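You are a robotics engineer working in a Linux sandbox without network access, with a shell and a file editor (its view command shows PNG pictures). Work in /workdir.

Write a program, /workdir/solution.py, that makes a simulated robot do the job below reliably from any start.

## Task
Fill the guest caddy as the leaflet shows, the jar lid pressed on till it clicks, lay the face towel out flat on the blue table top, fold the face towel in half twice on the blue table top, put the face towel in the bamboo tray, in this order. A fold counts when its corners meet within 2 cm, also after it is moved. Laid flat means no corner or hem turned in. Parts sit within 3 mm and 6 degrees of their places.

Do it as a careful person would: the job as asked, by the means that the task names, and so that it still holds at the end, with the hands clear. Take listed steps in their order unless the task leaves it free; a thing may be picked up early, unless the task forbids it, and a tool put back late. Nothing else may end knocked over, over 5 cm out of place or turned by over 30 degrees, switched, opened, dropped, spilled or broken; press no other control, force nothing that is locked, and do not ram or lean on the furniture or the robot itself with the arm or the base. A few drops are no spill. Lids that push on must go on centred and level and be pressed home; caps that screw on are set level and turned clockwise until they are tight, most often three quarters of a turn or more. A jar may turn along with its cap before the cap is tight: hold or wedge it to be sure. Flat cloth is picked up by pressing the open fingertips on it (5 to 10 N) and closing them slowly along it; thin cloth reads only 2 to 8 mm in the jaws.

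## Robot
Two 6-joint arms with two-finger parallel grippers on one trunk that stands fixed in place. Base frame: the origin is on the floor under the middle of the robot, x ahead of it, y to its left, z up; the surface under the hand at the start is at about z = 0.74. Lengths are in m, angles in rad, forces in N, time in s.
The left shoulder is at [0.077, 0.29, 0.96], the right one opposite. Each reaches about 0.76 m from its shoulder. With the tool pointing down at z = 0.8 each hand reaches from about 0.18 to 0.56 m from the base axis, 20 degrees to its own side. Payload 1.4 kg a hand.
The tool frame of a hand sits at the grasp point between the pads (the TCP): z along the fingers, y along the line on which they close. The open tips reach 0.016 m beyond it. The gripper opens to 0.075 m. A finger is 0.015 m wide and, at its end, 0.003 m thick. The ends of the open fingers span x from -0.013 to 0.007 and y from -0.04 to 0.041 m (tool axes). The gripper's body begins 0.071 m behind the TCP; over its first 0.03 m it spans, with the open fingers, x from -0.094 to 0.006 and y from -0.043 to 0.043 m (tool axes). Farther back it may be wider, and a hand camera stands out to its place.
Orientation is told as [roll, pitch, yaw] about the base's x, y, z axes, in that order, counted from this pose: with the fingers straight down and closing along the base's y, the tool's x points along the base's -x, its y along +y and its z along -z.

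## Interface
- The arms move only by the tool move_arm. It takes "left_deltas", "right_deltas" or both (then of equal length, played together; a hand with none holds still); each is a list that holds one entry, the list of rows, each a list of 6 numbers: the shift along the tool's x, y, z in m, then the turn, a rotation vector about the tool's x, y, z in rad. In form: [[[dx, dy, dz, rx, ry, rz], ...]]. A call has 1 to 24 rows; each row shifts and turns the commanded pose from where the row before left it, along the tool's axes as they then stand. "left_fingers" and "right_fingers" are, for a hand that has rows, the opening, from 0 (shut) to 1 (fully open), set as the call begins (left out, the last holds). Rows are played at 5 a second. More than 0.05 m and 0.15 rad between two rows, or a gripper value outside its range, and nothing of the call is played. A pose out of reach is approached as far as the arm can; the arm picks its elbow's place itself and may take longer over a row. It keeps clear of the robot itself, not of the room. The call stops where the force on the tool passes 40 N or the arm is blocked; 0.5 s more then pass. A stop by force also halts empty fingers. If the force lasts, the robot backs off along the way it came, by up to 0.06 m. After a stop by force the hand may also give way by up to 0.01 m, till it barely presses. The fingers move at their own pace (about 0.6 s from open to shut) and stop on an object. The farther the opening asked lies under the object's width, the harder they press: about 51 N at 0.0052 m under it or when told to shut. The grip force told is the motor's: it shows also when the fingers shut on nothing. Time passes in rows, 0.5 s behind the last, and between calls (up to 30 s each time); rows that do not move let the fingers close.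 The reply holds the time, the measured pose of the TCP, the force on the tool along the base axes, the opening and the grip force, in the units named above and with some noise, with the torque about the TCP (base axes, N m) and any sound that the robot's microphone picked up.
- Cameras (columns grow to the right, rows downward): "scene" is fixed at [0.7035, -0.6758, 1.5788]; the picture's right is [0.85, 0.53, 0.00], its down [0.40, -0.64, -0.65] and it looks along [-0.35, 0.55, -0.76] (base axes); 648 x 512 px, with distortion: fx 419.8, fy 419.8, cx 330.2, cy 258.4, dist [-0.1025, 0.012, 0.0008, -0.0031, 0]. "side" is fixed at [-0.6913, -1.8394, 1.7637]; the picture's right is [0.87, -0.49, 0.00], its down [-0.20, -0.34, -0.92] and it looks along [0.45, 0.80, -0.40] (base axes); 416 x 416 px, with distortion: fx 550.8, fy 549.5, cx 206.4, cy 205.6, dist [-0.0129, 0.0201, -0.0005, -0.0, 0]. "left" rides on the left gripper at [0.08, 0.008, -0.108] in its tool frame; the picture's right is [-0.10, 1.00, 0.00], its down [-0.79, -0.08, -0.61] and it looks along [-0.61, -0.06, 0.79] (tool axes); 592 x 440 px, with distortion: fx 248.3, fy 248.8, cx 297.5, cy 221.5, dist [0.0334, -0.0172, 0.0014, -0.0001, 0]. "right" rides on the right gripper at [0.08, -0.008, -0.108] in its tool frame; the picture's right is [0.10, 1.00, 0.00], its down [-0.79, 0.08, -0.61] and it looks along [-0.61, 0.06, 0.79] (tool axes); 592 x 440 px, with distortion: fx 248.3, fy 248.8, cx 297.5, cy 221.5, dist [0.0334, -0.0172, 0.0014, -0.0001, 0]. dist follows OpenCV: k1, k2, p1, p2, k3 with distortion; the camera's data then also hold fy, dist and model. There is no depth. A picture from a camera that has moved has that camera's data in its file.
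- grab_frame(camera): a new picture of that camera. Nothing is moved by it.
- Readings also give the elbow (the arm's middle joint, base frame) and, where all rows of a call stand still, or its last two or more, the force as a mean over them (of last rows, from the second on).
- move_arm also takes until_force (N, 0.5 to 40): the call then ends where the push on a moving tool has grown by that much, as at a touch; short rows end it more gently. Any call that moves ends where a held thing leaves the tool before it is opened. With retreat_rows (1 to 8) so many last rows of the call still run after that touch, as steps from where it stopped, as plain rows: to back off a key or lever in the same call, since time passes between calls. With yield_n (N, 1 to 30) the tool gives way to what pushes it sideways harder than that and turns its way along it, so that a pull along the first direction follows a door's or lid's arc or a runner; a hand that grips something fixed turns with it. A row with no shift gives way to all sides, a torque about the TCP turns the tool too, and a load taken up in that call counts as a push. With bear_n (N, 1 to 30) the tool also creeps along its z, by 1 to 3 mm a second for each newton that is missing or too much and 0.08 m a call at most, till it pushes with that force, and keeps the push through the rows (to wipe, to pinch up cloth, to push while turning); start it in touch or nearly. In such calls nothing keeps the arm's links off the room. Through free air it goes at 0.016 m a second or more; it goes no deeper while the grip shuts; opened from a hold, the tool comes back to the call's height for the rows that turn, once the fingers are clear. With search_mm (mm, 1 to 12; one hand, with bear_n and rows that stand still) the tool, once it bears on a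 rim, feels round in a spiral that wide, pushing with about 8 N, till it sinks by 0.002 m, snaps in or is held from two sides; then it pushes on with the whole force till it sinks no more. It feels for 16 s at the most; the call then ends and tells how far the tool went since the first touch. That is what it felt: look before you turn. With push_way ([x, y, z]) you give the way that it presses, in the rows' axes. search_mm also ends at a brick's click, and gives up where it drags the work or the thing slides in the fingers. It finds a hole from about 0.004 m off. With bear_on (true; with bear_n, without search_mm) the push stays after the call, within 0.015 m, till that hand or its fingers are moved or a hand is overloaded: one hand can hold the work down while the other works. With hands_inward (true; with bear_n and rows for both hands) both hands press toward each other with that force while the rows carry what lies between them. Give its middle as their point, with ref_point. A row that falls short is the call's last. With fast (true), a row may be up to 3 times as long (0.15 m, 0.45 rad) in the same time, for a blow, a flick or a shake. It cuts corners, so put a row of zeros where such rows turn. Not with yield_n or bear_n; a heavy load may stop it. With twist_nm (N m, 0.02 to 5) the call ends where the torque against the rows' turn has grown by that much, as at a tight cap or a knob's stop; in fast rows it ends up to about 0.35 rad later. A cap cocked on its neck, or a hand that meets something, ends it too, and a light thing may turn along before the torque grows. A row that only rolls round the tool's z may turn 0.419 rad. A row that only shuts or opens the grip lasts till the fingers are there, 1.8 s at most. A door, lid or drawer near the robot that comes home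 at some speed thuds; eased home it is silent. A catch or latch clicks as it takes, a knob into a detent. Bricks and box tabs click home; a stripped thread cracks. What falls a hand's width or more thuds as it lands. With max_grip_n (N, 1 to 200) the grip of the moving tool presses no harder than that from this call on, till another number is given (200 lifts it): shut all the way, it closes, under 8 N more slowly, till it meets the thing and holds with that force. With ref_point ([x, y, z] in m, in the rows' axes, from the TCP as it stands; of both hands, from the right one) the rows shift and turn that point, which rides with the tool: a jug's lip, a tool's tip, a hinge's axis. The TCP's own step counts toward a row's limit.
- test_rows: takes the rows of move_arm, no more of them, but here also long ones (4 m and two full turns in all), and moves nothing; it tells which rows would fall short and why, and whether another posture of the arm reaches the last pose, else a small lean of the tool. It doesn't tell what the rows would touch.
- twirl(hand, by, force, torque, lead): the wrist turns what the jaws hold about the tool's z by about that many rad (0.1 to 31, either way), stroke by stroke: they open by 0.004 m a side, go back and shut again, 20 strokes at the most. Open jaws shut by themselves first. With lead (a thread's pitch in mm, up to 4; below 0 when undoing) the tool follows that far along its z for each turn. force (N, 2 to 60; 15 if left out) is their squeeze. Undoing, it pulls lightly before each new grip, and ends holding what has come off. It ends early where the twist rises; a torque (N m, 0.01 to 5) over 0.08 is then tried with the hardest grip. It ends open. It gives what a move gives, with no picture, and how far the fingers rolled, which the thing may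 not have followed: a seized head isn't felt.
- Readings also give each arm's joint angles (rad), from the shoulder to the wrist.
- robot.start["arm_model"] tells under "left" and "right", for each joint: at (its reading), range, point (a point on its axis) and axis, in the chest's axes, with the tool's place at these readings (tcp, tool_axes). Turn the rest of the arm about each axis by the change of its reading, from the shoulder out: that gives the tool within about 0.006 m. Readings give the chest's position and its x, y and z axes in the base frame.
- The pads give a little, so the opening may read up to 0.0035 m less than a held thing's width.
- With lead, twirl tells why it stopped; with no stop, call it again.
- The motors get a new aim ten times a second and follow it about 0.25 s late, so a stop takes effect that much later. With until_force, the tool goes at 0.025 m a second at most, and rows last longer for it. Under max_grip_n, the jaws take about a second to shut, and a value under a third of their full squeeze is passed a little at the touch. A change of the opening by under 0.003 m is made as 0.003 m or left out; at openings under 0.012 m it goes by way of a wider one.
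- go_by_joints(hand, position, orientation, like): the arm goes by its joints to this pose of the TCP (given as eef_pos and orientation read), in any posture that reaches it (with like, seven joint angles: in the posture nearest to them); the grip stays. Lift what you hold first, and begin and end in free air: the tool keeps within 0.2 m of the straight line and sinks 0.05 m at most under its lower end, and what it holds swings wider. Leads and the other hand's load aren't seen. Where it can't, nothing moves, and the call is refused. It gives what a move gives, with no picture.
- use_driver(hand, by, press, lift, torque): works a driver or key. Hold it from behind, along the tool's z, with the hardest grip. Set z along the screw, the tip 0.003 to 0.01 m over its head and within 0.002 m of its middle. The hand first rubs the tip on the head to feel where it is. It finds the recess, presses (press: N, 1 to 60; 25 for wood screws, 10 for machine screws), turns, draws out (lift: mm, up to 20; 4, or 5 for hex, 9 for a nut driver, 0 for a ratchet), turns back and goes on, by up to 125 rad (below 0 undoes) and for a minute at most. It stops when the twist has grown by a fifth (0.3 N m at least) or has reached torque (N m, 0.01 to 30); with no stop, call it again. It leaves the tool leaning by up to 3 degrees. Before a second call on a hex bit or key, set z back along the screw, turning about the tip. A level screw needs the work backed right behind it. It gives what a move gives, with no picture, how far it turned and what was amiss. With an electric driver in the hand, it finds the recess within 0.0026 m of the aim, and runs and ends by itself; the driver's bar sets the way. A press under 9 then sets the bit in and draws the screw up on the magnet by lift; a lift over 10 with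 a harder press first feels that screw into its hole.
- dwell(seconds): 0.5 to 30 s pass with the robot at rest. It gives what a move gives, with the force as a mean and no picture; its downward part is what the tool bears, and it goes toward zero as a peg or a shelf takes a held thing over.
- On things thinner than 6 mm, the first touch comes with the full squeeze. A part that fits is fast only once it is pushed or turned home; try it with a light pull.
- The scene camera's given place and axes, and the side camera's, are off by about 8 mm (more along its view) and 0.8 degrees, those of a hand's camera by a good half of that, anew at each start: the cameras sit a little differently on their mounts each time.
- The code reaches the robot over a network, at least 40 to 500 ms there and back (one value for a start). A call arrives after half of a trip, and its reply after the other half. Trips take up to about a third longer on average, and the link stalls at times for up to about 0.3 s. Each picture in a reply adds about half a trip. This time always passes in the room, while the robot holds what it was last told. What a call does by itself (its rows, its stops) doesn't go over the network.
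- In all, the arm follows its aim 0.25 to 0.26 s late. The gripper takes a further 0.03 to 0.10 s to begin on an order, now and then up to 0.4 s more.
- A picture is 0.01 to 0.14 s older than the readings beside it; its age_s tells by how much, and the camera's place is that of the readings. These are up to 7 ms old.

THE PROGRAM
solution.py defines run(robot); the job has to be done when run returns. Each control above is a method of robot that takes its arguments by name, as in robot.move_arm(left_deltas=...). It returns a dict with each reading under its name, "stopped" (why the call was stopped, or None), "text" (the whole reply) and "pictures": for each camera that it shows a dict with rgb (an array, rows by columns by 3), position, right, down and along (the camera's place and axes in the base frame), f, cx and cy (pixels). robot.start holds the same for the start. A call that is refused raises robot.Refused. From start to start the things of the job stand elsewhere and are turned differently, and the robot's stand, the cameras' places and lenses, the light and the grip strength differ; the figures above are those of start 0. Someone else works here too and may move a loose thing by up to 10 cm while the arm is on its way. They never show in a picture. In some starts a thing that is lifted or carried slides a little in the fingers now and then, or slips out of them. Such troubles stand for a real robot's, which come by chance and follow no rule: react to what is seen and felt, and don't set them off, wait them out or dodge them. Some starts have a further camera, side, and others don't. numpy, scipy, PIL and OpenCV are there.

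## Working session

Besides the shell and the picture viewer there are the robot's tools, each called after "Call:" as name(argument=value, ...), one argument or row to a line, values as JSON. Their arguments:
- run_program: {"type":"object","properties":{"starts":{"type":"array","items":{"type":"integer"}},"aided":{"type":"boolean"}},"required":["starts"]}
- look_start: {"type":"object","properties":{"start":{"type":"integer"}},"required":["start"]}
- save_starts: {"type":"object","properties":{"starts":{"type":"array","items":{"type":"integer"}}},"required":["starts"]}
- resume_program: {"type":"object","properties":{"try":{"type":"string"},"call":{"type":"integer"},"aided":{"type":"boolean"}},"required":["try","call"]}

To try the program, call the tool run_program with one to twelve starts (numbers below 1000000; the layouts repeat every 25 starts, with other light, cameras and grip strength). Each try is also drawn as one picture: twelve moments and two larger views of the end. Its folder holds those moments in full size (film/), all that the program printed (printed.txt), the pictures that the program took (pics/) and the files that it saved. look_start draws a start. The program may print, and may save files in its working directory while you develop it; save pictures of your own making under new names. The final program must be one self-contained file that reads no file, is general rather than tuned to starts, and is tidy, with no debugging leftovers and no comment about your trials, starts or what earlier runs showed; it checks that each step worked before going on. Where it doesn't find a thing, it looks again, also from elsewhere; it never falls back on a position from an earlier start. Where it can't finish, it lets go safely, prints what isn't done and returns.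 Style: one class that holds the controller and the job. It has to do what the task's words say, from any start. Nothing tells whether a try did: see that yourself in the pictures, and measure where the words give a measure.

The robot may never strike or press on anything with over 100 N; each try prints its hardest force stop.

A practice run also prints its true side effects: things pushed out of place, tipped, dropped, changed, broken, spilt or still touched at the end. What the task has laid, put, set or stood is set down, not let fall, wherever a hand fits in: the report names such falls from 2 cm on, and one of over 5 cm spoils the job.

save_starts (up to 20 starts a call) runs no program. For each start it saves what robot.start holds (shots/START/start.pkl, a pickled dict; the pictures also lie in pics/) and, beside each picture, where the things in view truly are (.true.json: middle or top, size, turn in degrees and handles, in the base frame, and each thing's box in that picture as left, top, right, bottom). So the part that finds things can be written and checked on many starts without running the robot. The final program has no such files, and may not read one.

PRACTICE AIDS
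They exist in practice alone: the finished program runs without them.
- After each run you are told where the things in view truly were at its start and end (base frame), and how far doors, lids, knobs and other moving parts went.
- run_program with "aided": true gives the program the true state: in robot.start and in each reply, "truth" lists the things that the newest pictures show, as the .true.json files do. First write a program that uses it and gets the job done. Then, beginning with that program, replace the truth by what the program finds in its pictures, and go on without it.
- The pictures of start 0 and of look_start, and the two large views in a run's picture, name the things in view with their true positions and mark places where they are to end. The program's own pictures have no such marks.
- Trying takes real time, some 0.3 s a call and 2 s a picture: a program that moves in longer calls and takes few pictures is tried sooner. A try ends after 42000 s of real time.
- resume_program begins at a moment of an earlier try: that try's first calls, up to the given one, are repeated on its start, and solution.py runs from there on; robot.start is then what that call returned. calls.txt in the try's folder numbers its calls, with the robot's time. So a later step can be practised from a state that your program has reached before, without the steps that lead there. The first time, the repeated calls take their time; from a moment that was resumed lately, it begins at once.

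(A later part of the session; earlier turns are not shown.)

View /workdir/view/a.png

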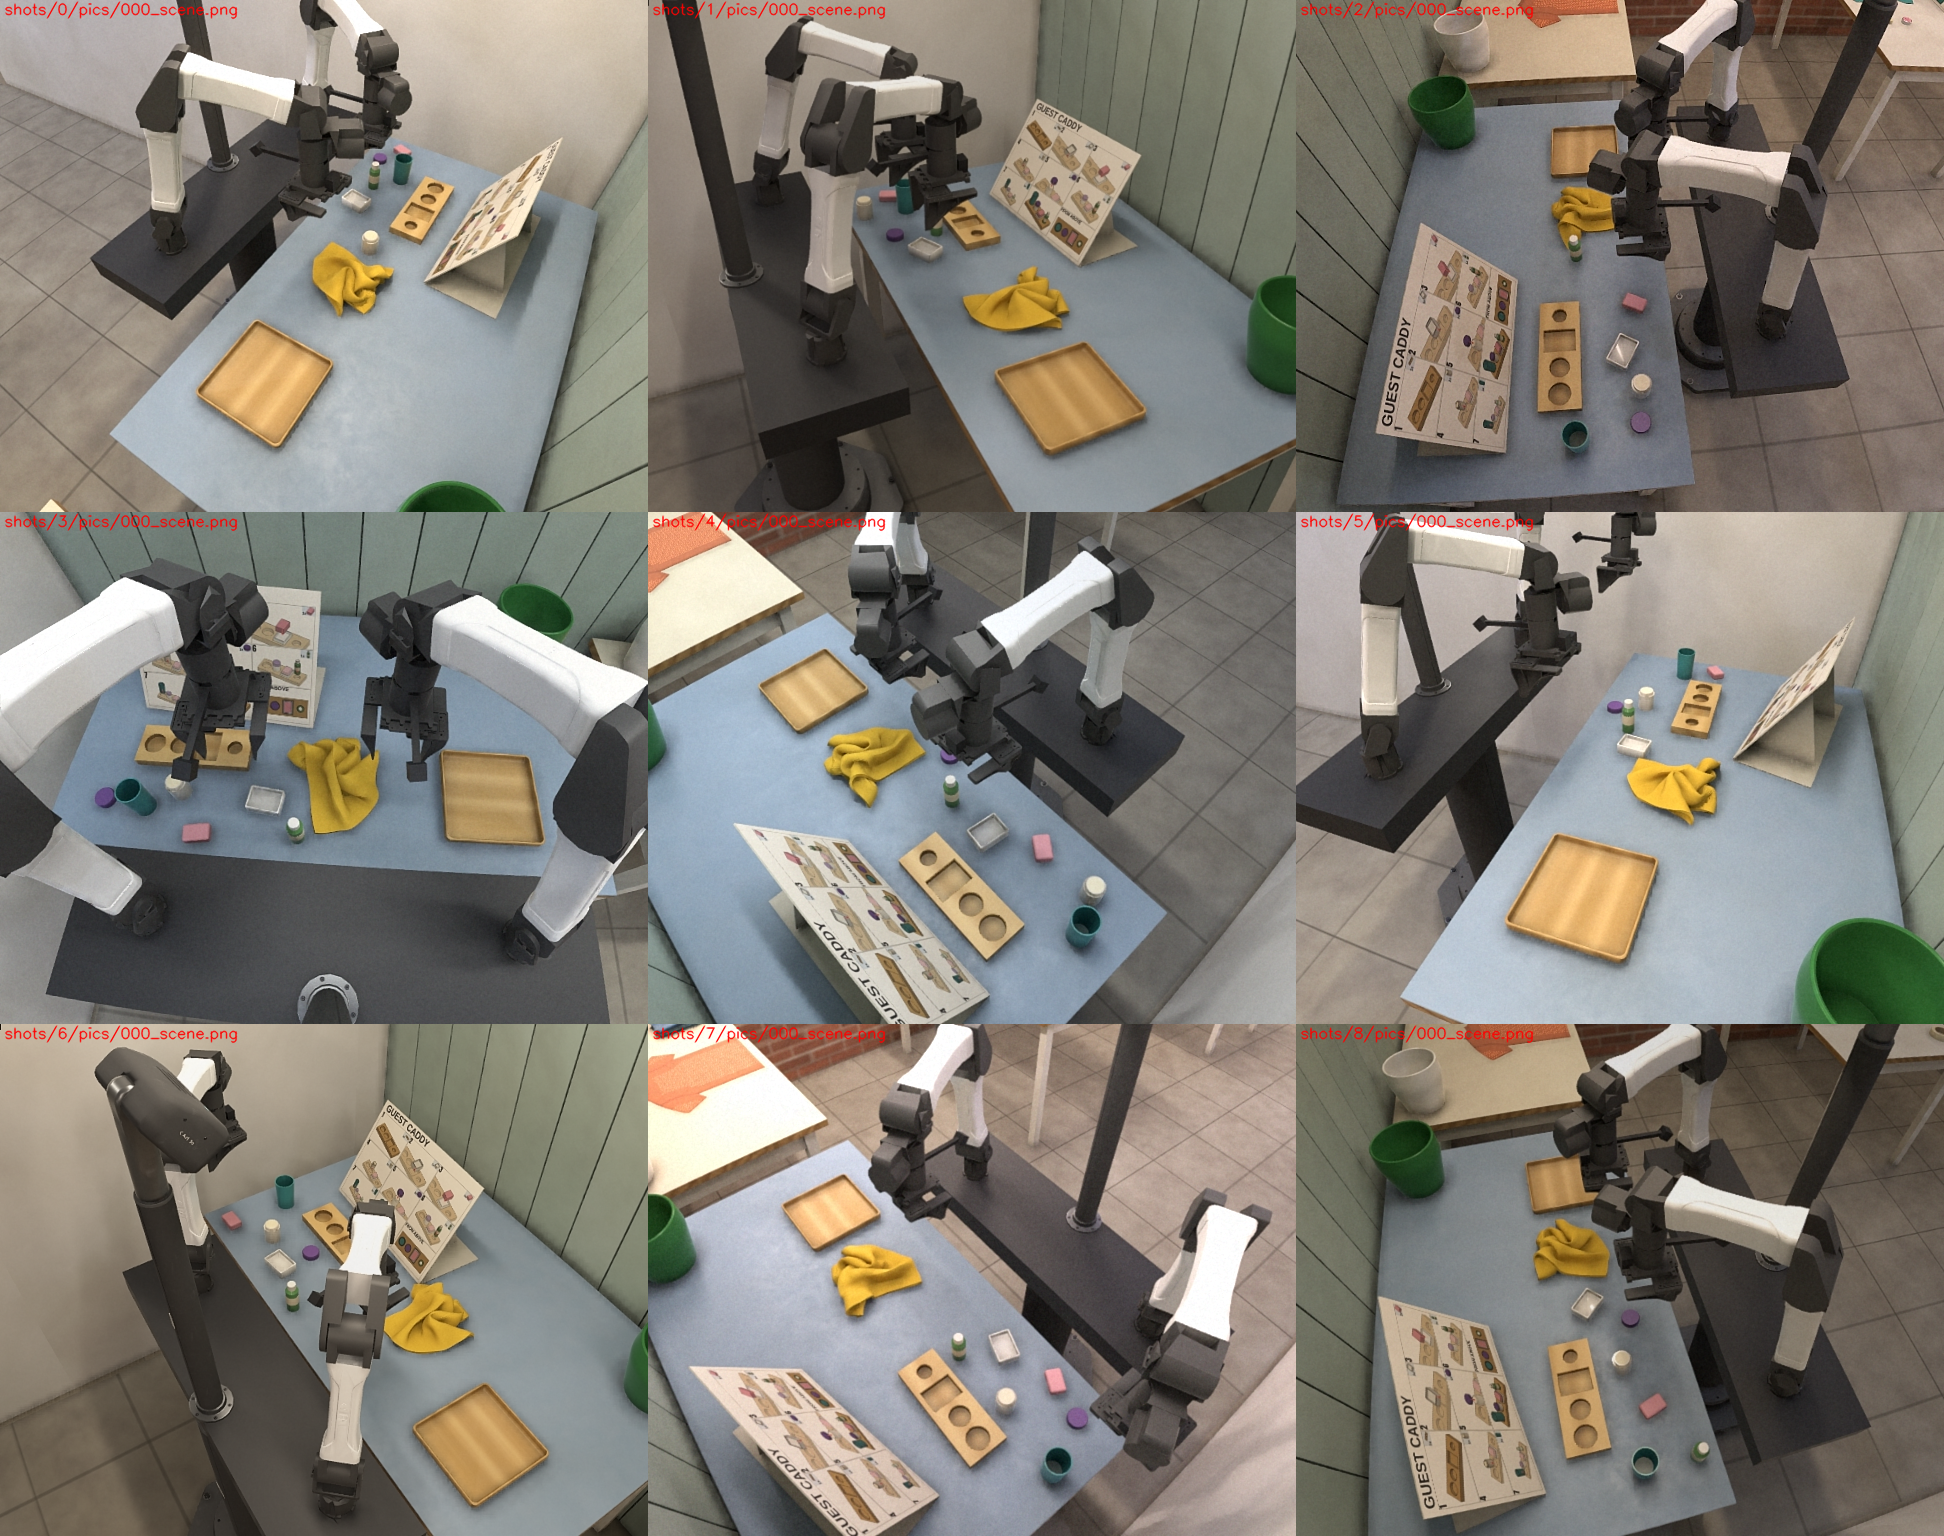

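```bash
cd /workdir; cat > dev/cam.py <<'E'
import numpy as np, cv2, pickle, json
def load(s): return pickle.load(open(f'/workdir/shots/{s}/start.pkl','rb'))
def truth(s):
    T={}
    for c in ['scene','left','right','side']:
        try: d=json.load(open(f'/workdir/shots/{s}/pics/000_{c}.true.json'))
        except Exception: continue
        for t in d['things']:
            if 'centre' in t or t['name'].startswith('blue'): T[t['name']]=t
    return T
def project(p,P):
    P=np.asarray(P,float); sh=P.shape[:-1]
    R=np.array([p['right'],p['down'],p['along']],float)
    q=(P.reshape(-1,3)-np.array(p['position']))@R.T
    x=q[:,0]/q[:,2]; y=q[:,1]/q[:,2]
    k1,k2,p1,p2,k3=p.get('dist',[0]*5)
    r2=x*x+y*y; rad=1+k1*r2+k2*r2*r2+k3*r2**3
    xd=x*rad+2*p1*x*y+p2*(r2+2*x*x); yd=y*rad+p1*(r2+2*y*y)+2*p2*x*y
    return np.stack([p['f']*xd+p['cx'],p.get('fy',p['f'])*yd+p['cy']],-1).reshape(sh+(2,))
E
python3 - <<'E'
import sys; sys.path.insert(0,'dev')
from cam import *
for s in range(40):
    d=load(s); p=d['pictures']
    print(s,list(p), p['scene']['position'].round(2), p['scene']['rgb'].shape, p['scene']['f'], p['left']['rgb'].shape,p['left']['f'],p['left']['dist'][:2], d['left_eef_pos'],d['right_eef_pos'],d['chest position'], truth(s).get('blue table top',{}).get('top'))
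E
python3 dev/montage.py view/c.png 3 1 shots/{1..9}/pics/000_left.png
```

```text
0 ['scene', 'right', 'left', 'side'] [ 0.7  -0.68  1.58] (512, 648, 3) 419.8 (440, 592, 3) 248.3 [ 0.0334 -0.0172] [0.3028, 0.139, 0.9618] [0.306, -0.1284, 0.9618] [-0.0001, 0.0, 0.9599] [0.58, -0.07, 0.74]
1 ['scene', 'right', 'left', 'side'] [-0.04 -1.13  1.59] (512, 648, 3) 624.7 (440, 592, 3) 248.3 [ 0.0334 -0.0172] [0.3107, 0.1197, 0.9619] [0.3083, -0.1253, 0.9859] [0.0001, 0.0001, 0.9601] [0.63, -0.12, 0.74]
2 ['scene', 'right', 'left', 'side'] [0.41 0.64 1.71] (512, 648, 3) 431.7 (440, 592, 3) 248.3 [ 0.0334 -0.0172] [0.2985, 0.1501, 0.9913] [0.2576, -0.0794, 0.9874] [-0.0, 0.0, 0.9598] [0.63, -0.02, 0.74]
3 ['scene', 'right', 'left', 'side'] [0.02 0.01 1.48] (512, 648, 3) 370.6 (440, 592, 3) 248.3 [ 0.0334 -0.0172] [0.2868, 0.1739, 0.9994] [0.3216, -0.0852, 0.9626] [0.0001, 0.0002, 0.9601] [0.53, 0.03, 0.74]
4 ['scene', 'right', 'left', 'side'] [0.69 0.63 1.68] (512, 648, 3) 504.0 (440, 592, 3) 248.3 [ 0.0334 -0.0172] [0.3113, 0.2449, 0.9605] [0.2723, -0.0244, 0.9624] [0.0001, -0.0001, 0.9602] [0.58, 0.03, 0.74]
5 ['scene', 'right', 'left', 'side'] [ 0.71 -0.79  1.42] (512, 648, 3) 449.2 (440, 592, 3) 248.3 [ 0.0334 -0.0172] [0.2396, 0.4871, 1.0012] [0.2695, -0.0553, 0.9614] [-0.0001, 0.0001, 0.9601] [0.68, -0.02, 0.74]
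6 ['scene', 'right', 'left', 'side'] [-0.18 -0.67  1.96] (512, 648, 3) 624.7 (440, 592, 3) 248.3 [ 0.0334 -0.0172] [0.2012, 0.5202, 1.0204] [0.2708, -0.0275, 0.9628] [-0.0001, -0.0002, 0.9601] [0.58, 0.03, 0.74]
7 ['scene', 'right', 'left', 'side'] [0.67 0.44 1.72] (512, 648, 3) 476.0 (440, 592, 3) 248.3 [ 0.0334 -0.0172] [0.2848, 0.4327, 0.9989] [0.2933, -0.1598, 1.0045] [-0.0001, -0.0001, 0.9598] [0.58, -0.17, 0.74]
8 ['scene', 'right', 'left', 'side'] [0.45 0.49 1.71] (512, 648, 3) 432.9 (440, 592, 3) 248.3 [ 0.0334 -0.0172] [0.2598, 0.084, 1.0024] [0.2835, -0.1767, 1.0036] [-0.0001, -0.0, 0.9602] [0.58, -0.12, 0.74]
9 ['scene', 'right', 'left', 'side'] [ 0.7  -0.68  1.53] (512, 648, 3) 433.2 (440, 592, 3) 248.3 [ 0.0334 -0.0172] [0.2433, 0.4897, 0.9602] [0.2538, -0.0994, 1.0231] [-0.0001, 0.0, 0.9601] [0.58, -0.02, 0.74]
10 ['scene', 'right', 'left', 'side'] [ 0.03 -0.    1.48] (512, 648, 3) 348.3 (440, 592, 3) 248.3 [ 0.0334 -0.0172] [0.3422, 0.204, 0.9614] [0.27, -0.0518, 0.9862] [0.0, -0.0, 0.96] [0.58, -0.02, 0.74]
11 ['scene', 'right', 'left', 'side'] [ 0.6  -1.17  1.58] (512, 648, 3) 611.3 (440, 592, 3) 248.3 [ 0.0334 -0.0172] [0.2975, 0.1517, 1.0068] [0.2581, -0.0932, 1.0198] [0.0, 0.0, 0.96] [0.63, -0.07, 0.74]
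12 ['scene', 'right', 'left', 'side'] [ 0.83 -0.28  1.72] (512, 648, 3) 469.3 (440, 592, 3) 248.3 [ 0.0334 -0.0172] [0.2883, 0.1666, 1.0289] [0.3182, -0.0964, 0.9621] [-0.0, -0.0001, 0.96] [0.58, 0.03, 0.74]
13 ['scene', 'right', 'left', 'side'] [ 0.8  -0.75  1.44] (512, 648, 3) 450.8 (440, 592, 3) 248.3 [ 0.0334 -0.0172] [0.3243, 0.0922, 0.9616] [0.3515, -0.1793, 0.9618] [-0.0001, 0.0001, 0.96] [0.63, -0.07, 0.74]
14 ['scene', 'right', 'left', 'side'] [ 0.85 -0.89  1.41] (512, 648, 3) 471.5 (440, 592, 3) 248.3 [ 0.0334 -0.0172] [0.284, 0.4345, 1.0061] [0.3528, -0.1793, 0.9619] [-0.0001, 0.0, 0.9601] [0.63, -0.17, 0.74]
15 ['scene', 'right', 'left', 'side'] [0.02 0.   1.48] (512, 648, 3) 339.5 (440, 592, 3) 248.3 [ 0.0334 -0.0172] [0.3063, 0.2546, 1.0089] [0.2655, -0.0437, 0.9893] [0.0002, -0.0, 0.9599] [0.53, 0.03, 0.74]
16 ['scene', 'right', 'left', 'side'] [0.02 0.   1.48] (512, 648, 3) 310.2 (440, 592, 3) 248.3 [ 0.0334 -0.0172] [0.3534, 0.2736, 0.9611] [0.2712, -0.026, 0.9626] [0.0002, -0.0, 0.9602] [0.53, 0.03, 0.74]
17 ['scene', 'right', 'left', 'side'] [ 0.77 -0.58  1.6 ] (512, 648, 3) 437.2 (440, 592, 3) 248.3 [ 0.0334 -0.0172] [0.3054, 0.1328, 0.9618] [0.3054, -0.1388, 1.0021] [0.0, 0.0001, 0.9601] [0.53, -0.07, 0.74]
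18 ['scene', 'right', 'left', 'side'] [0.77 0.35 1.67] (512, 648, 3) 487.6 (440, 592, 3) 248.3 [ 0.0334 -0.0172] [0.3148, 0.1104, 0.9621] [0.3371, -0.2054, 0.9616] [-0.0001, 0.0001, 0.96] [0.53, -0.12, 0.74]
19 ['scene', 'right', 'left', 'side'] [ 0.88 -0.79  1.51] (512, 648, 3) 453.4 (440, 592, 3) 248.3 [ 0.0334 -0.0172] [0.2608, 0.0777, 1.0163] [0.3346, -0.2098, 0.9618] [-0.0001, 0.0, 0.96] [0.68, -0.17, 0.74]
20 ['scene', 'right', 'left', 'side'] [0.68 0.55 1.66] (512, 648, 3) 449.8 (440, 592, 3) 248.3 [ 0.0334 -0.0172] [0.2921, 0.1685, 1.009] [0.2668, -0.05, 1.0097] [-0.0, -0.0, 0.9599] [0.53, -0.02, 0.74]
21 ['scene', 'right', 'left', 'side'] [ 0.74 -0.64  1.53] (512, 648, 3) 437.8 (440, 592, 3) 248.3 [ 0.0334 -0.0172] [0.3449, 0.2465, 0.9616] [0.273, -0.0339, 0.9621] [0.0001, 0.0, 0.96] None
22 ['scene', 'right', 'left', 'side'] [ 0.75 -0.6   1.71] (512, 648, 3) 413.5 (440, 592, 3) 248.3 [ 0.0334 -0.0172] [0.2668, 0.4562, 0.9584] [0.3512, -0.1805, 0.9617] [0.0001, 0.0, 0.9601] [0.68, -0.12, 0.74]
23 ['scene', 'right', 'left', 'side'] [ 0.66 -1.04  1.78] (512, 648, 3) 565.6 (440, 592, 3) 248.3 [ 0.0334 -0.0172] [0.2633, 0.0694, 0.9905] [0.3044, -0.1413, 1.0228] [0.0, 0.0001, 0.96] [0.53, -0.12, 0.74]
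24 ['scene', 'right', 'left', 'side'] [-0.6  -0.99  1.95] (512, 648, 3) 624.7 (440, 592, 3) 248.3 [ 0.0334 -0.0172] [0.2679, 0.4576, 0.9598] [0.3014, -0.1436, 0.9894] [0.0001, 0.0, 0.9599] [0.68, -0.12, 0.74]
25 ['scene', 'right', 'left', 'side'] [ 0.8  -0.54  1.64] (512, 648, 3) 444.9 (440, 592, 3) 248.3 [ 0.0334 -0.0172] [0.31, 0.1282, 0.9614] [0.2583, -0.0824, 1.0065] [0.0001, -0.0, 0.9599] [0.58, -0.07, 0.74]
26 ['scene', 'right', 'left', 'side'] [0.79 0.46 1.66] (512, 648, 3) 482.6 (440, 592, 3) 248.3 [ 0.0334 -0.0172] [0.3102, 0.1211, 0.9618] [0.3116, -0.1171, 0.9621] [-0.0001, 0.0001, 0.9601] [0.63, -0.12, 0.74]
27 ['scene', 'right', 'left', 'side'] [0.18 0.65 1.68] (512, 648, 3) 458.8 (440, 592, 3) 248.3 [ 0.0334 -0.0172] [0.2804, 0.1866, 1.0095] [0.2655, -0.06, 0.9615] [-0.0001, -0.0, 0.9598] [0.63, -0.02, 0.74]
28 ['scene', 'right', 'left', 'side'] [0.02 0.   1.47] (512, 648, 3) 329.2 (440, 592, 3) 248.3 [ 0.0334 -0.0172] [0.2785, 0.1837, 1.0099] [0.2649, -0.0609, 0.9625] [-0.0001, -0.0, 0.96] [0.53, 0.03, 0.74]
29 ['scene', 'right', 'left', 'side'] [ 0.65 -0.7   1.45] (512, 648, 3) 440.5 (440, 592, 3) 248.3 [ 0.0334 -0.0172] [0.2117, 0.5143, 0.9593] [0.2732, -0.0385, 0.9619] [0.0, 0.0, 0.9599] [0.58, 0.03, 0.74]
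30 ['scene', 'right', 'left', 'side'] [ 0.76 -0.52  1.7 ] (512, 648, 3) 411.2 (440, 592, 3) 248.3 [ 0.0334 -0.0172] [0.3623, 0.2553, 0.9614] [0.3231, -0.0874, 0.9621] [-0.0002, -0.0, 0.96] [0.68, -0.02, 0.74]
31 ['scene', 'right', 'left', 'side'] [0.79 0.43 1.74] (512, 648, 3) 464.8 (440, 592, 3) 248.3 [ 0.0334 -0.0172] [0.2835, 0.2742, 1.0083] [0.2704, -0.0313, 0.9625] [-0.0, 0.0002, 0.96] [0.58, 0.03, 0.74]
32 ['scene', 'right', 'left', 'side'] [ 0.82 -0.64  1.64] (512, 648, 3) 454.8 (440, 592, 3) 248.3 [ 0.0334 -0.0172] [0.284, 0.4283, 0.9588] [0.2762, -0.188, 1.0167] [-0.0, -0.0, 0.96] [0.58, -0.17, 0.74]
33 ['scene', 'right', 'left', 'side'] [ 0.61 -0.87  1.45] (512, 648, 3) 441.0 (440, 592, 3) 248.3 [ 0.0334 -0.0172] [0.2746, 0.4405, 0.9594] [0.3265, -0.222, 0.9613] [0.0, -0.0002, 0.9598] [0.58, -0.12, 0.74]
34 ['scene', 'right', 'left', 'side'] [ 0.73 -0.42  1.73] (512, 648, 3) 441.9 (440, 592, 3) 248.3 [ 0.0334 -0.0172] [0.288, 0.1749, 0.9973] [0.269, -0.0609, 0.9617] [0.0002, 0.0, 0.9602] [0.58, -0.02, 0.74]
35 ['scene', 'right', 'left', 'side'] [ 0.02 -0.    1.48] (512, 648, 3) 353.7 (440, 592, 3) 248.3 [ 0.0334 -0.0172] [0.337, 0.2114, 0.962] [0.2687, -0.0575, 0.9615] [-0.0, 0.0002, 0.9603] [0.58, -0.02, 0.74]
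36 ['scene', 'right', 'left', 'side'] [ 0.83 -0.66  1.57] (512, 648, 3) 444.1 (440, 592, 3) 248.3 [ 0.0334 -0.0172] [0.2573, 0.4638, 0.9964] [0.3113, -0.119, 0.9622] [-0.0, 0.0002, 0.96] [0.63, -0.07, 0.74]
37 ['scene', 'right', 'left', 'side'] [0.7  0.61 1.68] (512, 648, 3) 486.8 (440, 592, 3) 248.3 [ 0.0334 -0.0172] [0.2319, 0.496, 0.9605] [0.2606, -0.0866, 1.0085] [-0.0001, 0.0001, 0.9601] [0.58, 0.03, 0.74]
38 ['scene', 'right', 'left', 'side'] [ 0.53 -0.89  1.41] (512, 648, 3) 483.5 (440, 592, 3) 248.3 [ 0.0334 -0.0172] [0.2674, 0.4561, 0.9597] [0.3047, -0.1349, 1.0156] [-0.0001, 0.0, 0.96] [0.63, -0.07, 0.74]
39 ['scene', 'right', 'left', 'side'] [ 0.84 -0.84  1.49] (512, 648, 3) 453.8 (440, 592, 3) 248.3 [ 0.0334 -0.0172] [0.283, 0.4365, 0.9597] [0.2862, -0.1728, 0.9974] [0.0001, -0.0001, 0.96] [0.63, -0.17, 0.74]
```

View /workdir/view/c.png

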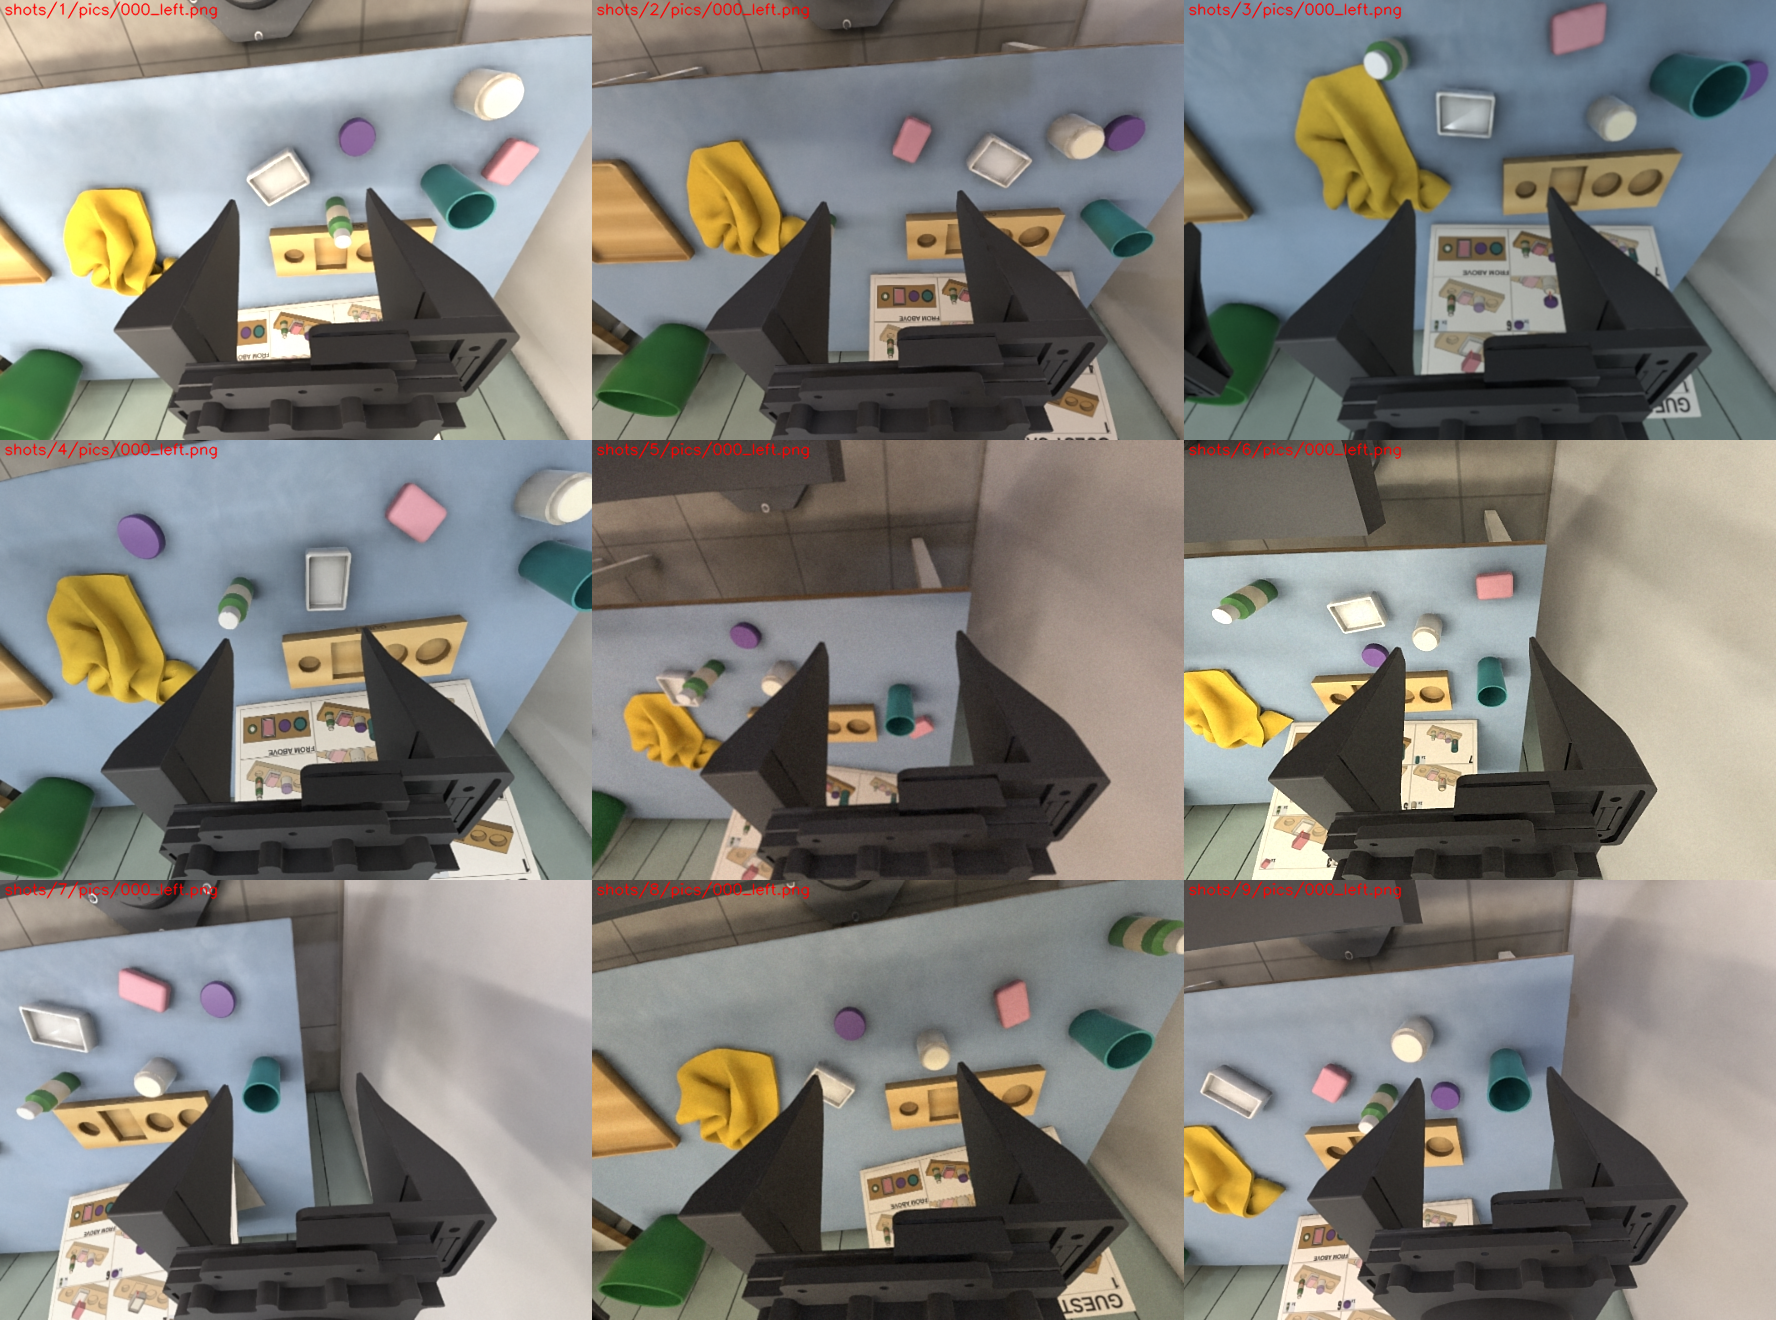

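```bash
cd /workdir; cat > dev/base.py <<'E'
import time, pickle, json
import numpy as np, cv2
from scipy.spatial.transform import Rotation as Rot
DOWN=np.diag([-1.,1.,-1.])
def rpy(o): return Rot.from_euler('xyz',o).as_matrix()@DOWN
def to_rpy(R): return Rot.from_matrix(R@DOWN).as_euler('xyz')
def rv(v): return Rot.from_rotvec(v).as_matrix()
def unrv(R): return Rot.from_matrix(R).as_rotvec()
def tool(yaw=0,pitch=0,roll=0):
    "pitch>0: fingers lean ahead (along the yaw direction)"
    return rv([0,0,yaw])@rv([0,-pitch,0])@rv([roll,0,0])@DOWN
IDX=[0,1,3,4,5,6]
class Kin:
    def __init__(s,m,chest):
        s.q0=np.array(m['at'])[IDX]; s.lim=np.array(m['range'])[IDX]
        s.pt=np.array(m['point'])[IDX]+chest; a=np.array(m['axis'])[IDX]; s.ax=a/np.linalg.norm(a,axis=1)[:,None]
        s.p0=np.array(m['tcp'])+chest; s.R0=Rot.from_matrix(np.array(m['tool_axes']).T).as_matrix()
    def fk(s,q,full=False):
        R=np.eye(3); t=np.zeros(3); P=[];A=[]
        for i in range(6):
            P.append(R@s.pt[i]+t); A.append(R@s.ax[i])
            Ri=cv2.Rodrigues(s.ax[i]*(q[i]-s.q0[i]))[0]
            t=t+R@(s.pt[i]-Ri@s.pt[i]); R=R@Ri
        p=R@s.p0+t; Rt=R@s.R0
        if full: return p,Rt,np.array(P),np.array(A)
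        return p,Rt
    def ik(s,p,R,q=None,margin=0.0):
        q=(s.q0 if q is None else q).copy()
        for it in range(60):
            pp,RR,P,A=s.fk(q,True)
            e=np.r_[p-pp,0.3*cv2.Rodrigues(R@RR.T)[0].ravel()]
            if np.linalg.norm(e)<2e-4: return q,True
            J=np.r_[np.cross(A,pp-P).T,0.3*A.T]
            dq=np.linalg.solve(J.T@J+1e-4*np.eye(6),J.T@e)
            m=np.abs(dq).max()
            if m>0.4: dq*=0.4/m
            q=np.clip(q+dq,s.lim[:,0]+margin,s.lim[:,1]-margin)
        return q,False
E
cat > dev/e1.py <<'E'
def run(robot):
    st=robot.start
    print([a for a in dir(robot) if not a.startswith('_')])
    cmd={h:(np.array(st[h+'_eef_pos']),rpy(st[h+'_orientation'])) for h in('left','right')}
    def go(h,p,R,**kw):
        p0,R0=cmd[h]; p=np.array(p,float)
        w=unrv(R0.T@R); n=int(max(1,np.ceil(np.linalg.norm(p-p0)/0.04),np.ceil(np.linalg.norm(w)/0.13)))
        rows=[]
        for i in range(n):
            Ri=R0@rv(w*i/n); rows.append(list(Ri.T@(p-p0)/n)+list(w/n))
        t=time.time(); r=robot.move_arm(**{h+'_deltas':[[[float(x) for x in row] for row in rows]]},**kw)
        cmd[h]=(p,R)
        print('real',round(time.time()-t,2),'n',n,list(r['pictures']),r['stopped']); print(r['text'])
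        print('err',np.round(np.array(r[h+'_eef_pos'])-p,4),np.round(unrv(rpy(r[h+'_orientation'])@R.T),3))
        return r
    def grab(c):
        t=time.time(); r=robot.grab_frame(camera=c); print('grab real',round(time.time()-t,2),list(r.keys())); print(r['text']); return r
    go('right',[0.3,-0.3,1.0],tool(0,0))
    go('left',[0.42,0.25,1.10],tool(0,0.7))
    grab('left')
    go('left',[0.52,0.22,1.06],tool(0,0.9))
    grab('left')
    go('left',[0.50,0.22,0.96],tool(0,0.9))
    grab('left')
    go('left',[0.50,0.3,1.0],tool(0,0.9))
    grab('left')
    go('left',[0.50,0.1,1.0],tool(0,0.9))
    grab('left')
    go('left',[0.48,0.24,0.9],tool(0,0.3))
    grab('left')
    grab('scene')
    print(robot.test_rows(left_deltas=[[[0,0,0.05,0,0,0],[-0.5,0,0,0,0,0]]]))
    t=time.time(); r=robot.dwell(seconds=10); print(time.time()-t,r['text'])
E
cat dev/base.py dev/e1.py > solution.py
```

```text
(no output)
```

Call:
run_program(
  starts=[0],
  aided=true,
)

```text
start 0: the program ran to its end; ended at 24 s after 16 calls; force stops 0; side effects: none; picture: runs/003_start0/film.png
truly, at the start (base frame, m): tooth mug middle [0.365, 0.333, 0.782], turned 165.0 degrees; balm jar middle [0.416, 0.023, 0.767], turned 94.0 degrees; soap dish middle [0.3, 0.161, 0.753], turned 81.0 degrees; lotion bottle middle [0.307, 0.259, 0.784], turned -132.0 degrees; guest soap middle [0.312, 0.464, 0.751], turned 69.0 degrees; jar lid middle [0.263, 0.392, 0.747], turned -100.0 degrees; face towel middle [0.434, -0.104, 0.761], its own corners [[0.502, -0.007, 0.743], [0.468, -0.152, 0.743], [0.454, -0.204, 0.745], [0.321, -0.012, 0.748]], 33% lying open; blue table top top [0.58, -0.07, 0.74], turned -90.0 degrees; bamboo tray top [0.405, -0.42, 0.745],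 turned -90.0 degrees; guest caddy middle [0.48, 0.24, 0.751], turned -90.0 degrees; bamboo tray middle [0.405, -0.42, 0.751], turned -90.0 degrees; leaflet middle [0.69, 0.199, 0.873], turned -93.0 degrees
truly, at the end (base frame, m): tooth mug middle [0.365, 0.333, 0.782], turned 165.0 degrees; balm jar middle [0.416, 0.023, 0.767], turned 94.0 degrees; soap dish middle [0.3, 0.161, 0.753], turned 81.0 degrees; lotion bottle middle [0.307, 0.259, 0.784], turned -132.0 degrees; guest soap middle [0.312, 0.464, 0.751], turned 69.0 degrees; jar lid middle [0.263, 0.392, 0.747], turned -100.0 degrees; face towel middle [0.434, -0.104, 0.761], its own corners [[0.502, -0.007, 0.743], [0.468, -0.152, 0.743], [0.454, -0.204, 0.745], [0.321, -0.012, 0.748]], 33% lying open; blue table top top [0.58, -0.07, 0.74], turned -90.0 degrees; bamboo tray top [0.405, -0.42, 0.745], turned -90.0 degrees; guest caddy middle [0.48, 0.24, 0.751], turned -90.0 degrees; leaflet middle [0.69, 0.199, 0.873], turned -93.0 degrees; bamboo tray middle [0.405, -0.42, 0.751], turned -90.0 degrees
85], 'yaw': 165.0, 'tilt': 0, 'foot_top_z': [0.74, 0.825]}, {'name': 'balm jar', 'centre': [0.416, 0.023, 0.767], 'size': [0.044, 0.043, 0.054], 'yaw': 94.0, 'tilt': 0, 'foot_top_z': [0.74, 0.795]}, {'name': 'soap dish', 'centre': [0.3, 0.161, 0.753], 'size': [0.052, 0.072, 0.026], 'yaw': 81.0, 'tilt': 0, 'foot_top_z': [0.74, 0.766]}, {'name': 'lotion bottle', 'centre': [0.307, 0.259, 0.784], 'size': [0.032, 0.031, 0.089], 'yaw': -132.0, 'tilt': 0, 'foot_top_z': [0.74, 0.829]}, {'name': 'guest soap', 'centre': [0.312, 0.464, 0.751], 'size': [0.037, 0.056, 0.022], 'yaw': 69.0, 'tilt': 0, 'foot_top_z': [0.74, 0.762]}, {'name': 'jar lid', 'centre': [0.263, 0.392, 0.747], 'size': [0.046, 0.046, 0.015], 'yaw':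 -100.0, 'tilt': 0, 'foot_top_z': [0.74, 0.755]}, {'name': 'face towel', 'centre': [0.434, -0.104, 0.761], 'corners': [[0.321, -0.012, 0.748], [0.348, -0.15, 0.749], [0.5, -0.166, 0.743], [0.502, -0.007, 0.743]], 'top_z': 0.798, 'own_corners': [[0.502, -0.007, 0.743], [0.468, -0.152, 0.743], [0.454, -0.204, 0.745], [0.321, -0.012, 0.748]], 'lies_open': 0.33}, {'name': 'blue table top', 'top': [0.58, -0.07, 0.74], 'size': [1.2, 0.73], 'yaw': -90.0}, {'name': 'bamboo tray', 'top': [0.405, -0.42, 0.745], 'size': [0.2, 0.2], 'yaw': -90.0}, {'name': 'guest caddy', 'centre': [0.48, 0.24, 0.751], 'size': [0.26, 0.096, 0.022], 'yaw': -90.0, 'tilt': 0, 'foot_top_z': [0.74, 0.762]}, {'name': 'leaflet', 'centre': [0.69, 0.199, 0.873], 'size': [0.42, 0.193, 0.265], 'yaw': -93.0, 'tilt': 0, 'foot_top_z': [0.74, 1.005]}, {'name': 'bamboo tray', 'centre': [0.405, -0.42, 0.751], 'size': [0.21, 0.21, 0.022], 'yaw': -90.0, 'tilt': 0, 'foot_top_z': [0.74, 0.762]}], 'pictures': {}}
13.33830738067627 time_s: 24.2
left_eef_pos: [0.4815, 0.2389, 0.9014]
left_orientation: [0.005, -0.311, 0.009]
left_wrist_force: [-2.8, 0.1, -1.4]
left_mean force: [-3.48, 0.35, -0.67]
left_moment: [0.01, 0.0, 0.08]
left_opening: 0.075
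left_finger_force: 0.0
left_joint angles: [0.148, 0.503, 0.0, 1.499, 0.834, 1.623, 0.15]
left_elbow: [0.2049, 0.278, 1.1909]
right_eef_pos: [0.3024, -0.2975, 0.9964]
right_orientation: [0.002, 0.009, -0.003]
right_wrist_force: [0.1, -0.5, -1.1]
right_mean force: [0.55, 0.29, -0.87]
right_moment: [-0.01, -0.03, -0.06]
right_opening: 0.075
right_finger_force: 0.0
right_joint angles: [0.007, 0.063, 0.0, 1.698, 1.391, 1.569, 0.01]
right_elbow: [0.0961, -0.2998, 1.2232]
chest position: [-0.0001, 0.0, 0.9599]
chest axes: [[1.0, 0.0, 0.0], [0.0, 1.0, 0.0], [0.0, 0.0, 1.0]]
```

```bash
cd /workdir; ls -R runs/003_start0 | head -60; cut -c1-250 runs/003_start0/printed.txt | grep -v -E "^(right_|chest|left_elbow|left_opening|left_finger)" | head -120; cat runs/003_start0/calls.txt | cut -c1-200
```

```text
runs/003_start0:
calls.txt
film
film.png
pics
printed.txt
solution.py

runs/003_start0/film:
00_0s.png
01_0s.png
02_5s.png
03_5s.png
04_11s.png
05_11s.png
06_13s.png
07_13s.png
08_24s.png
09_24s.png
10_24s.png
11_24s.png

runs/003_start0/pics:
000_left.json
000_left.png
000_right.json
000_right.png
000_scene.json
000_scene.png
000_side.json
000_side.png
003_left.json
003_left.png
006_left.json
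006_left.png
008_left.json
008_left.png
010_left.json
010_left.png
013_left.json
013_left.png
015_left.json
015_left.png
016_scene.json
016_scene.png
['Refused', 'start']
real 2.91 n 5 [] None
time_s: 1.6
left_eef_pos: [0.3028, 0.139, 0.9618]
left_orientation: [-0.012, 0.0, -0.002]
left_wrist_force: [-0.8, 0.4, -0.2]
left_moment: [-0.02, -0.04, -0.04]
left_joint angles: [0.506, 0.213, 0.0, 1.662, 1.262, 1.559, 0.504]
right joints allow a turn about the tool's z of: [2.094, -2.094]
err [ 0.0015  0.0026 -0.0046] [ 0.002  0.016 -0.005]
real 2.61 n 6 [] None
time_s: 3.6
left_eef_pos: [0.4189, 0.2496, 1.0922]
left_orientation: [0.008, -0.668, 0.002]
left_wrist_force: [-2.6, -0.6, -4.1]
left_moment: [-0.01, -0.09, 0.07]
left_joint angles: [0.176, -0.03, 0.0, 1.499, 1.014, 1.689, 0.14]
left joints allow a turn about the tool's z of: [2.269, -1.92]
err [-0.0011 -0.0004 -0.0078] [0.006 0.032 0.007]
grab real 1.74 ['stopped', 'text', 'taken', 'truth', 'pictures']
taken
real 1.86 n 3 [] None
time_s: 5.2
left_eef_pos: [0.5179, 0.2212, 1.0644]
left_orientation: [-0.017, -0.899, 0.014]
left_wrist_force: [3.1, -0.4, 2.3]
left_moment: [-0.06, 0.11, -0.05]
left_joint angles: [0.215, 0.134, 0.0, 1.567, 0.55, 1.731, 0.143]
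left joints allow a turn about the tool's z of: [2.269, -1.92]
err [-0.0021  0.0012  0.0044] [-0.011  0.001  0.001]
grab real 1.34 ['stopped', 'text', 'taken', 'truth', 'pictures']
taken
real 1.94 n 3 [] None
time_s: 6.9
left_eef_pos: [0.5023, 0.2206, 0.9561]
left_orientation: [-0.007, -0.883, 0.001]
left_wrist_force: [4.8, -0.9, 1.8]
left_moment: [0.0, 0.15, 0.04]
left_joint angles: [0.225, 0.129, 0.0, 1.998, 0.141, 1.737, 0.145]
left joints allow a turn about the tool's z of: [2.269, -1.92]
err [ 0.0023  0.0006 -0.0039] [-0.004  0.017 -0.004]
grab real 0.85 ['stopped', 'text', 'taken', 'truth', 'pictures']
taken
real 1.85 n 3 [] None
time_s: 8.5
left_eef_pos: [0.5007, 0.3004, 0.9899]
left_orientation: [0.002, -0.887, 0.009]
left_wrist_force: [-0.2, -1.1, -2.3]
left_moment: [0.02, -0.08, 0.1]
left_joint angles: [0.002, 0.056, 0.0, 1.946, 0.255, 1.581, 0.007]
left joints allow a turn about the tool's z of: [2.094, -2.094]
err [ 0.0007  0.0004 -0.0101] [0.001 0.013 0.011]
grab real 0.89 ['stopped', 'text', 'taken', 'truth', 'pictures']
taken
real 2.43 n 5 [] None
time_s: 10.6
left_eef_pos: [0.4992, 0.0986, 1.001]
left_orientation: [-0.01, -0.906, -0.004]
left_wrist_force: [-3.9, 2.9, -1.6]
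left_moment: [-0.03, -0.01, -0.1]
left_joint angles: [0.536, 0.248, 0.0, 1.674, 0.382, 1.972, 0.347]
left joints allow a turn about the tool's z of: [2.443, -1.745]
err [-0.0008 -0.0014  0.001 ] [-0.006 -0.006 -0.012]
grab real 1.28 ['stopped', 'text', 'taken', 'truth', 'pictures']
taken
real 2.46 n 5 [] None
time_s: 12.6
left_eef_pos: [0.481, 0.2386, 0.9011]
left_orientation: [0.005, -0.309, 0.007]
left_wrist_force: [-4.7, -0.4, -0.4]
left_moment: [0.08, -0.02, 0.03]
left_joint angles: [0.15, 0.501, 0.0, 1.501, 0.834, 1.623, 0.15]
left joints allow a turn about the tool's z of: [2.269, -1.92]
err [ 0.001  -0.0014  0.0011] [ 0.005 -0.009  0.008]
grab real 1.2 ['stopped', 'text', 'taken', 'truth', 'pictures']
taken
grab real 1.45 ['stopped', 'text', 'taken', 'truth', 'pictures']
taken
{'stopped': None, 'text': "left hand would fall short: row 2 (row 2: the arm can't take that pose from this posture; short by 0.396 m and 0.0 rad; no clear posture reaches the last pose from here)", 'left hand would fall short': "row 2 (row 2: the ar
13.33830738067627 time_s: 24.2
left_eef_pos: [0.4815, 0.2389, 0.9014]
left_orientation: [0.005, -0.311, 0.009]
left_wrist_force: [-2.8, 0.1, -1.4]
left_mean force: [-3.48, 0.35, -0.67]
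left_moment: [0.01, 0.0, 0.08]
left_joint angles: [0.148, 0.503, 0.0, 1.499, 0.834, 1.623, 0.15]
1 1.6 s move_arm
2 3.6 s move_arm
3 3.8 s grab_frame
4 5.2 s move_arm
5 5.5 s grab_frame
6 6.9 s move_arm
7 7.1 s grab_frame
8 8.5 s move_arm
9 8.7 s grab_frame
10 10.6 s move_arm
11 10.8 s grab_frame
12 12.6 s move_arm
13 12.8 s grab_frame
14 13.2 s grab_frame
15 13.5 s test_rows
16 24.2 s dwell
```

```bash
cd /workdir; python3 dev/montage.py view/a.png 3 1 runs/003_start0/pics/{003,006,008,010,013,015}_left.png; python3 - <<'E'
import cv2
im=cv2.imread('runs/003_start0/pics/006_left.png')
cv2.imwrite('view/b.png',cv2.resize(im[::-1,::-1][150:440,50:560],None,fx=3,fy=3,interpolation=cv2.INTER_CUBIC))
E
```

```text
(no output)
```

View /workdir/view/a.png

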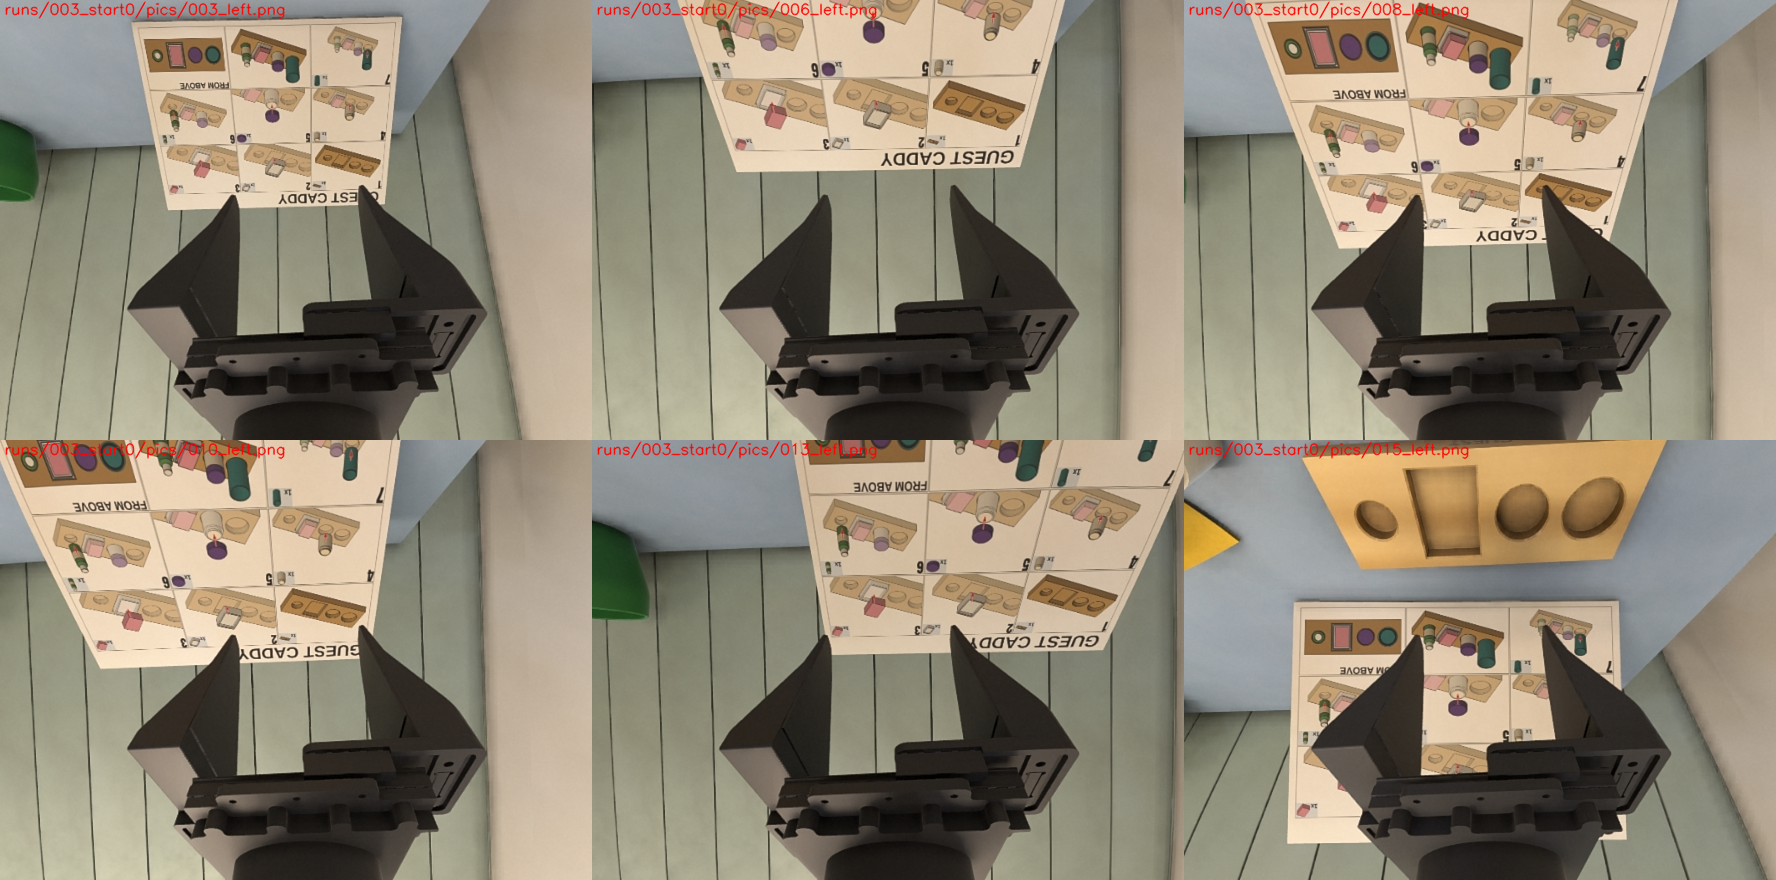

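```bash
cd /workdir; python3 - <<'E'
import cv2
im=cv2.imread('runs/003_start0/pics/008_left.png')
cv2.imwrite('view/b.png',cv2.resize(im[0:260,40:520][::-1,::-1],None,fx=3,fy=3,interpolation=cv2.INTER_CUBIC))
E
```

```text
(no output)
```

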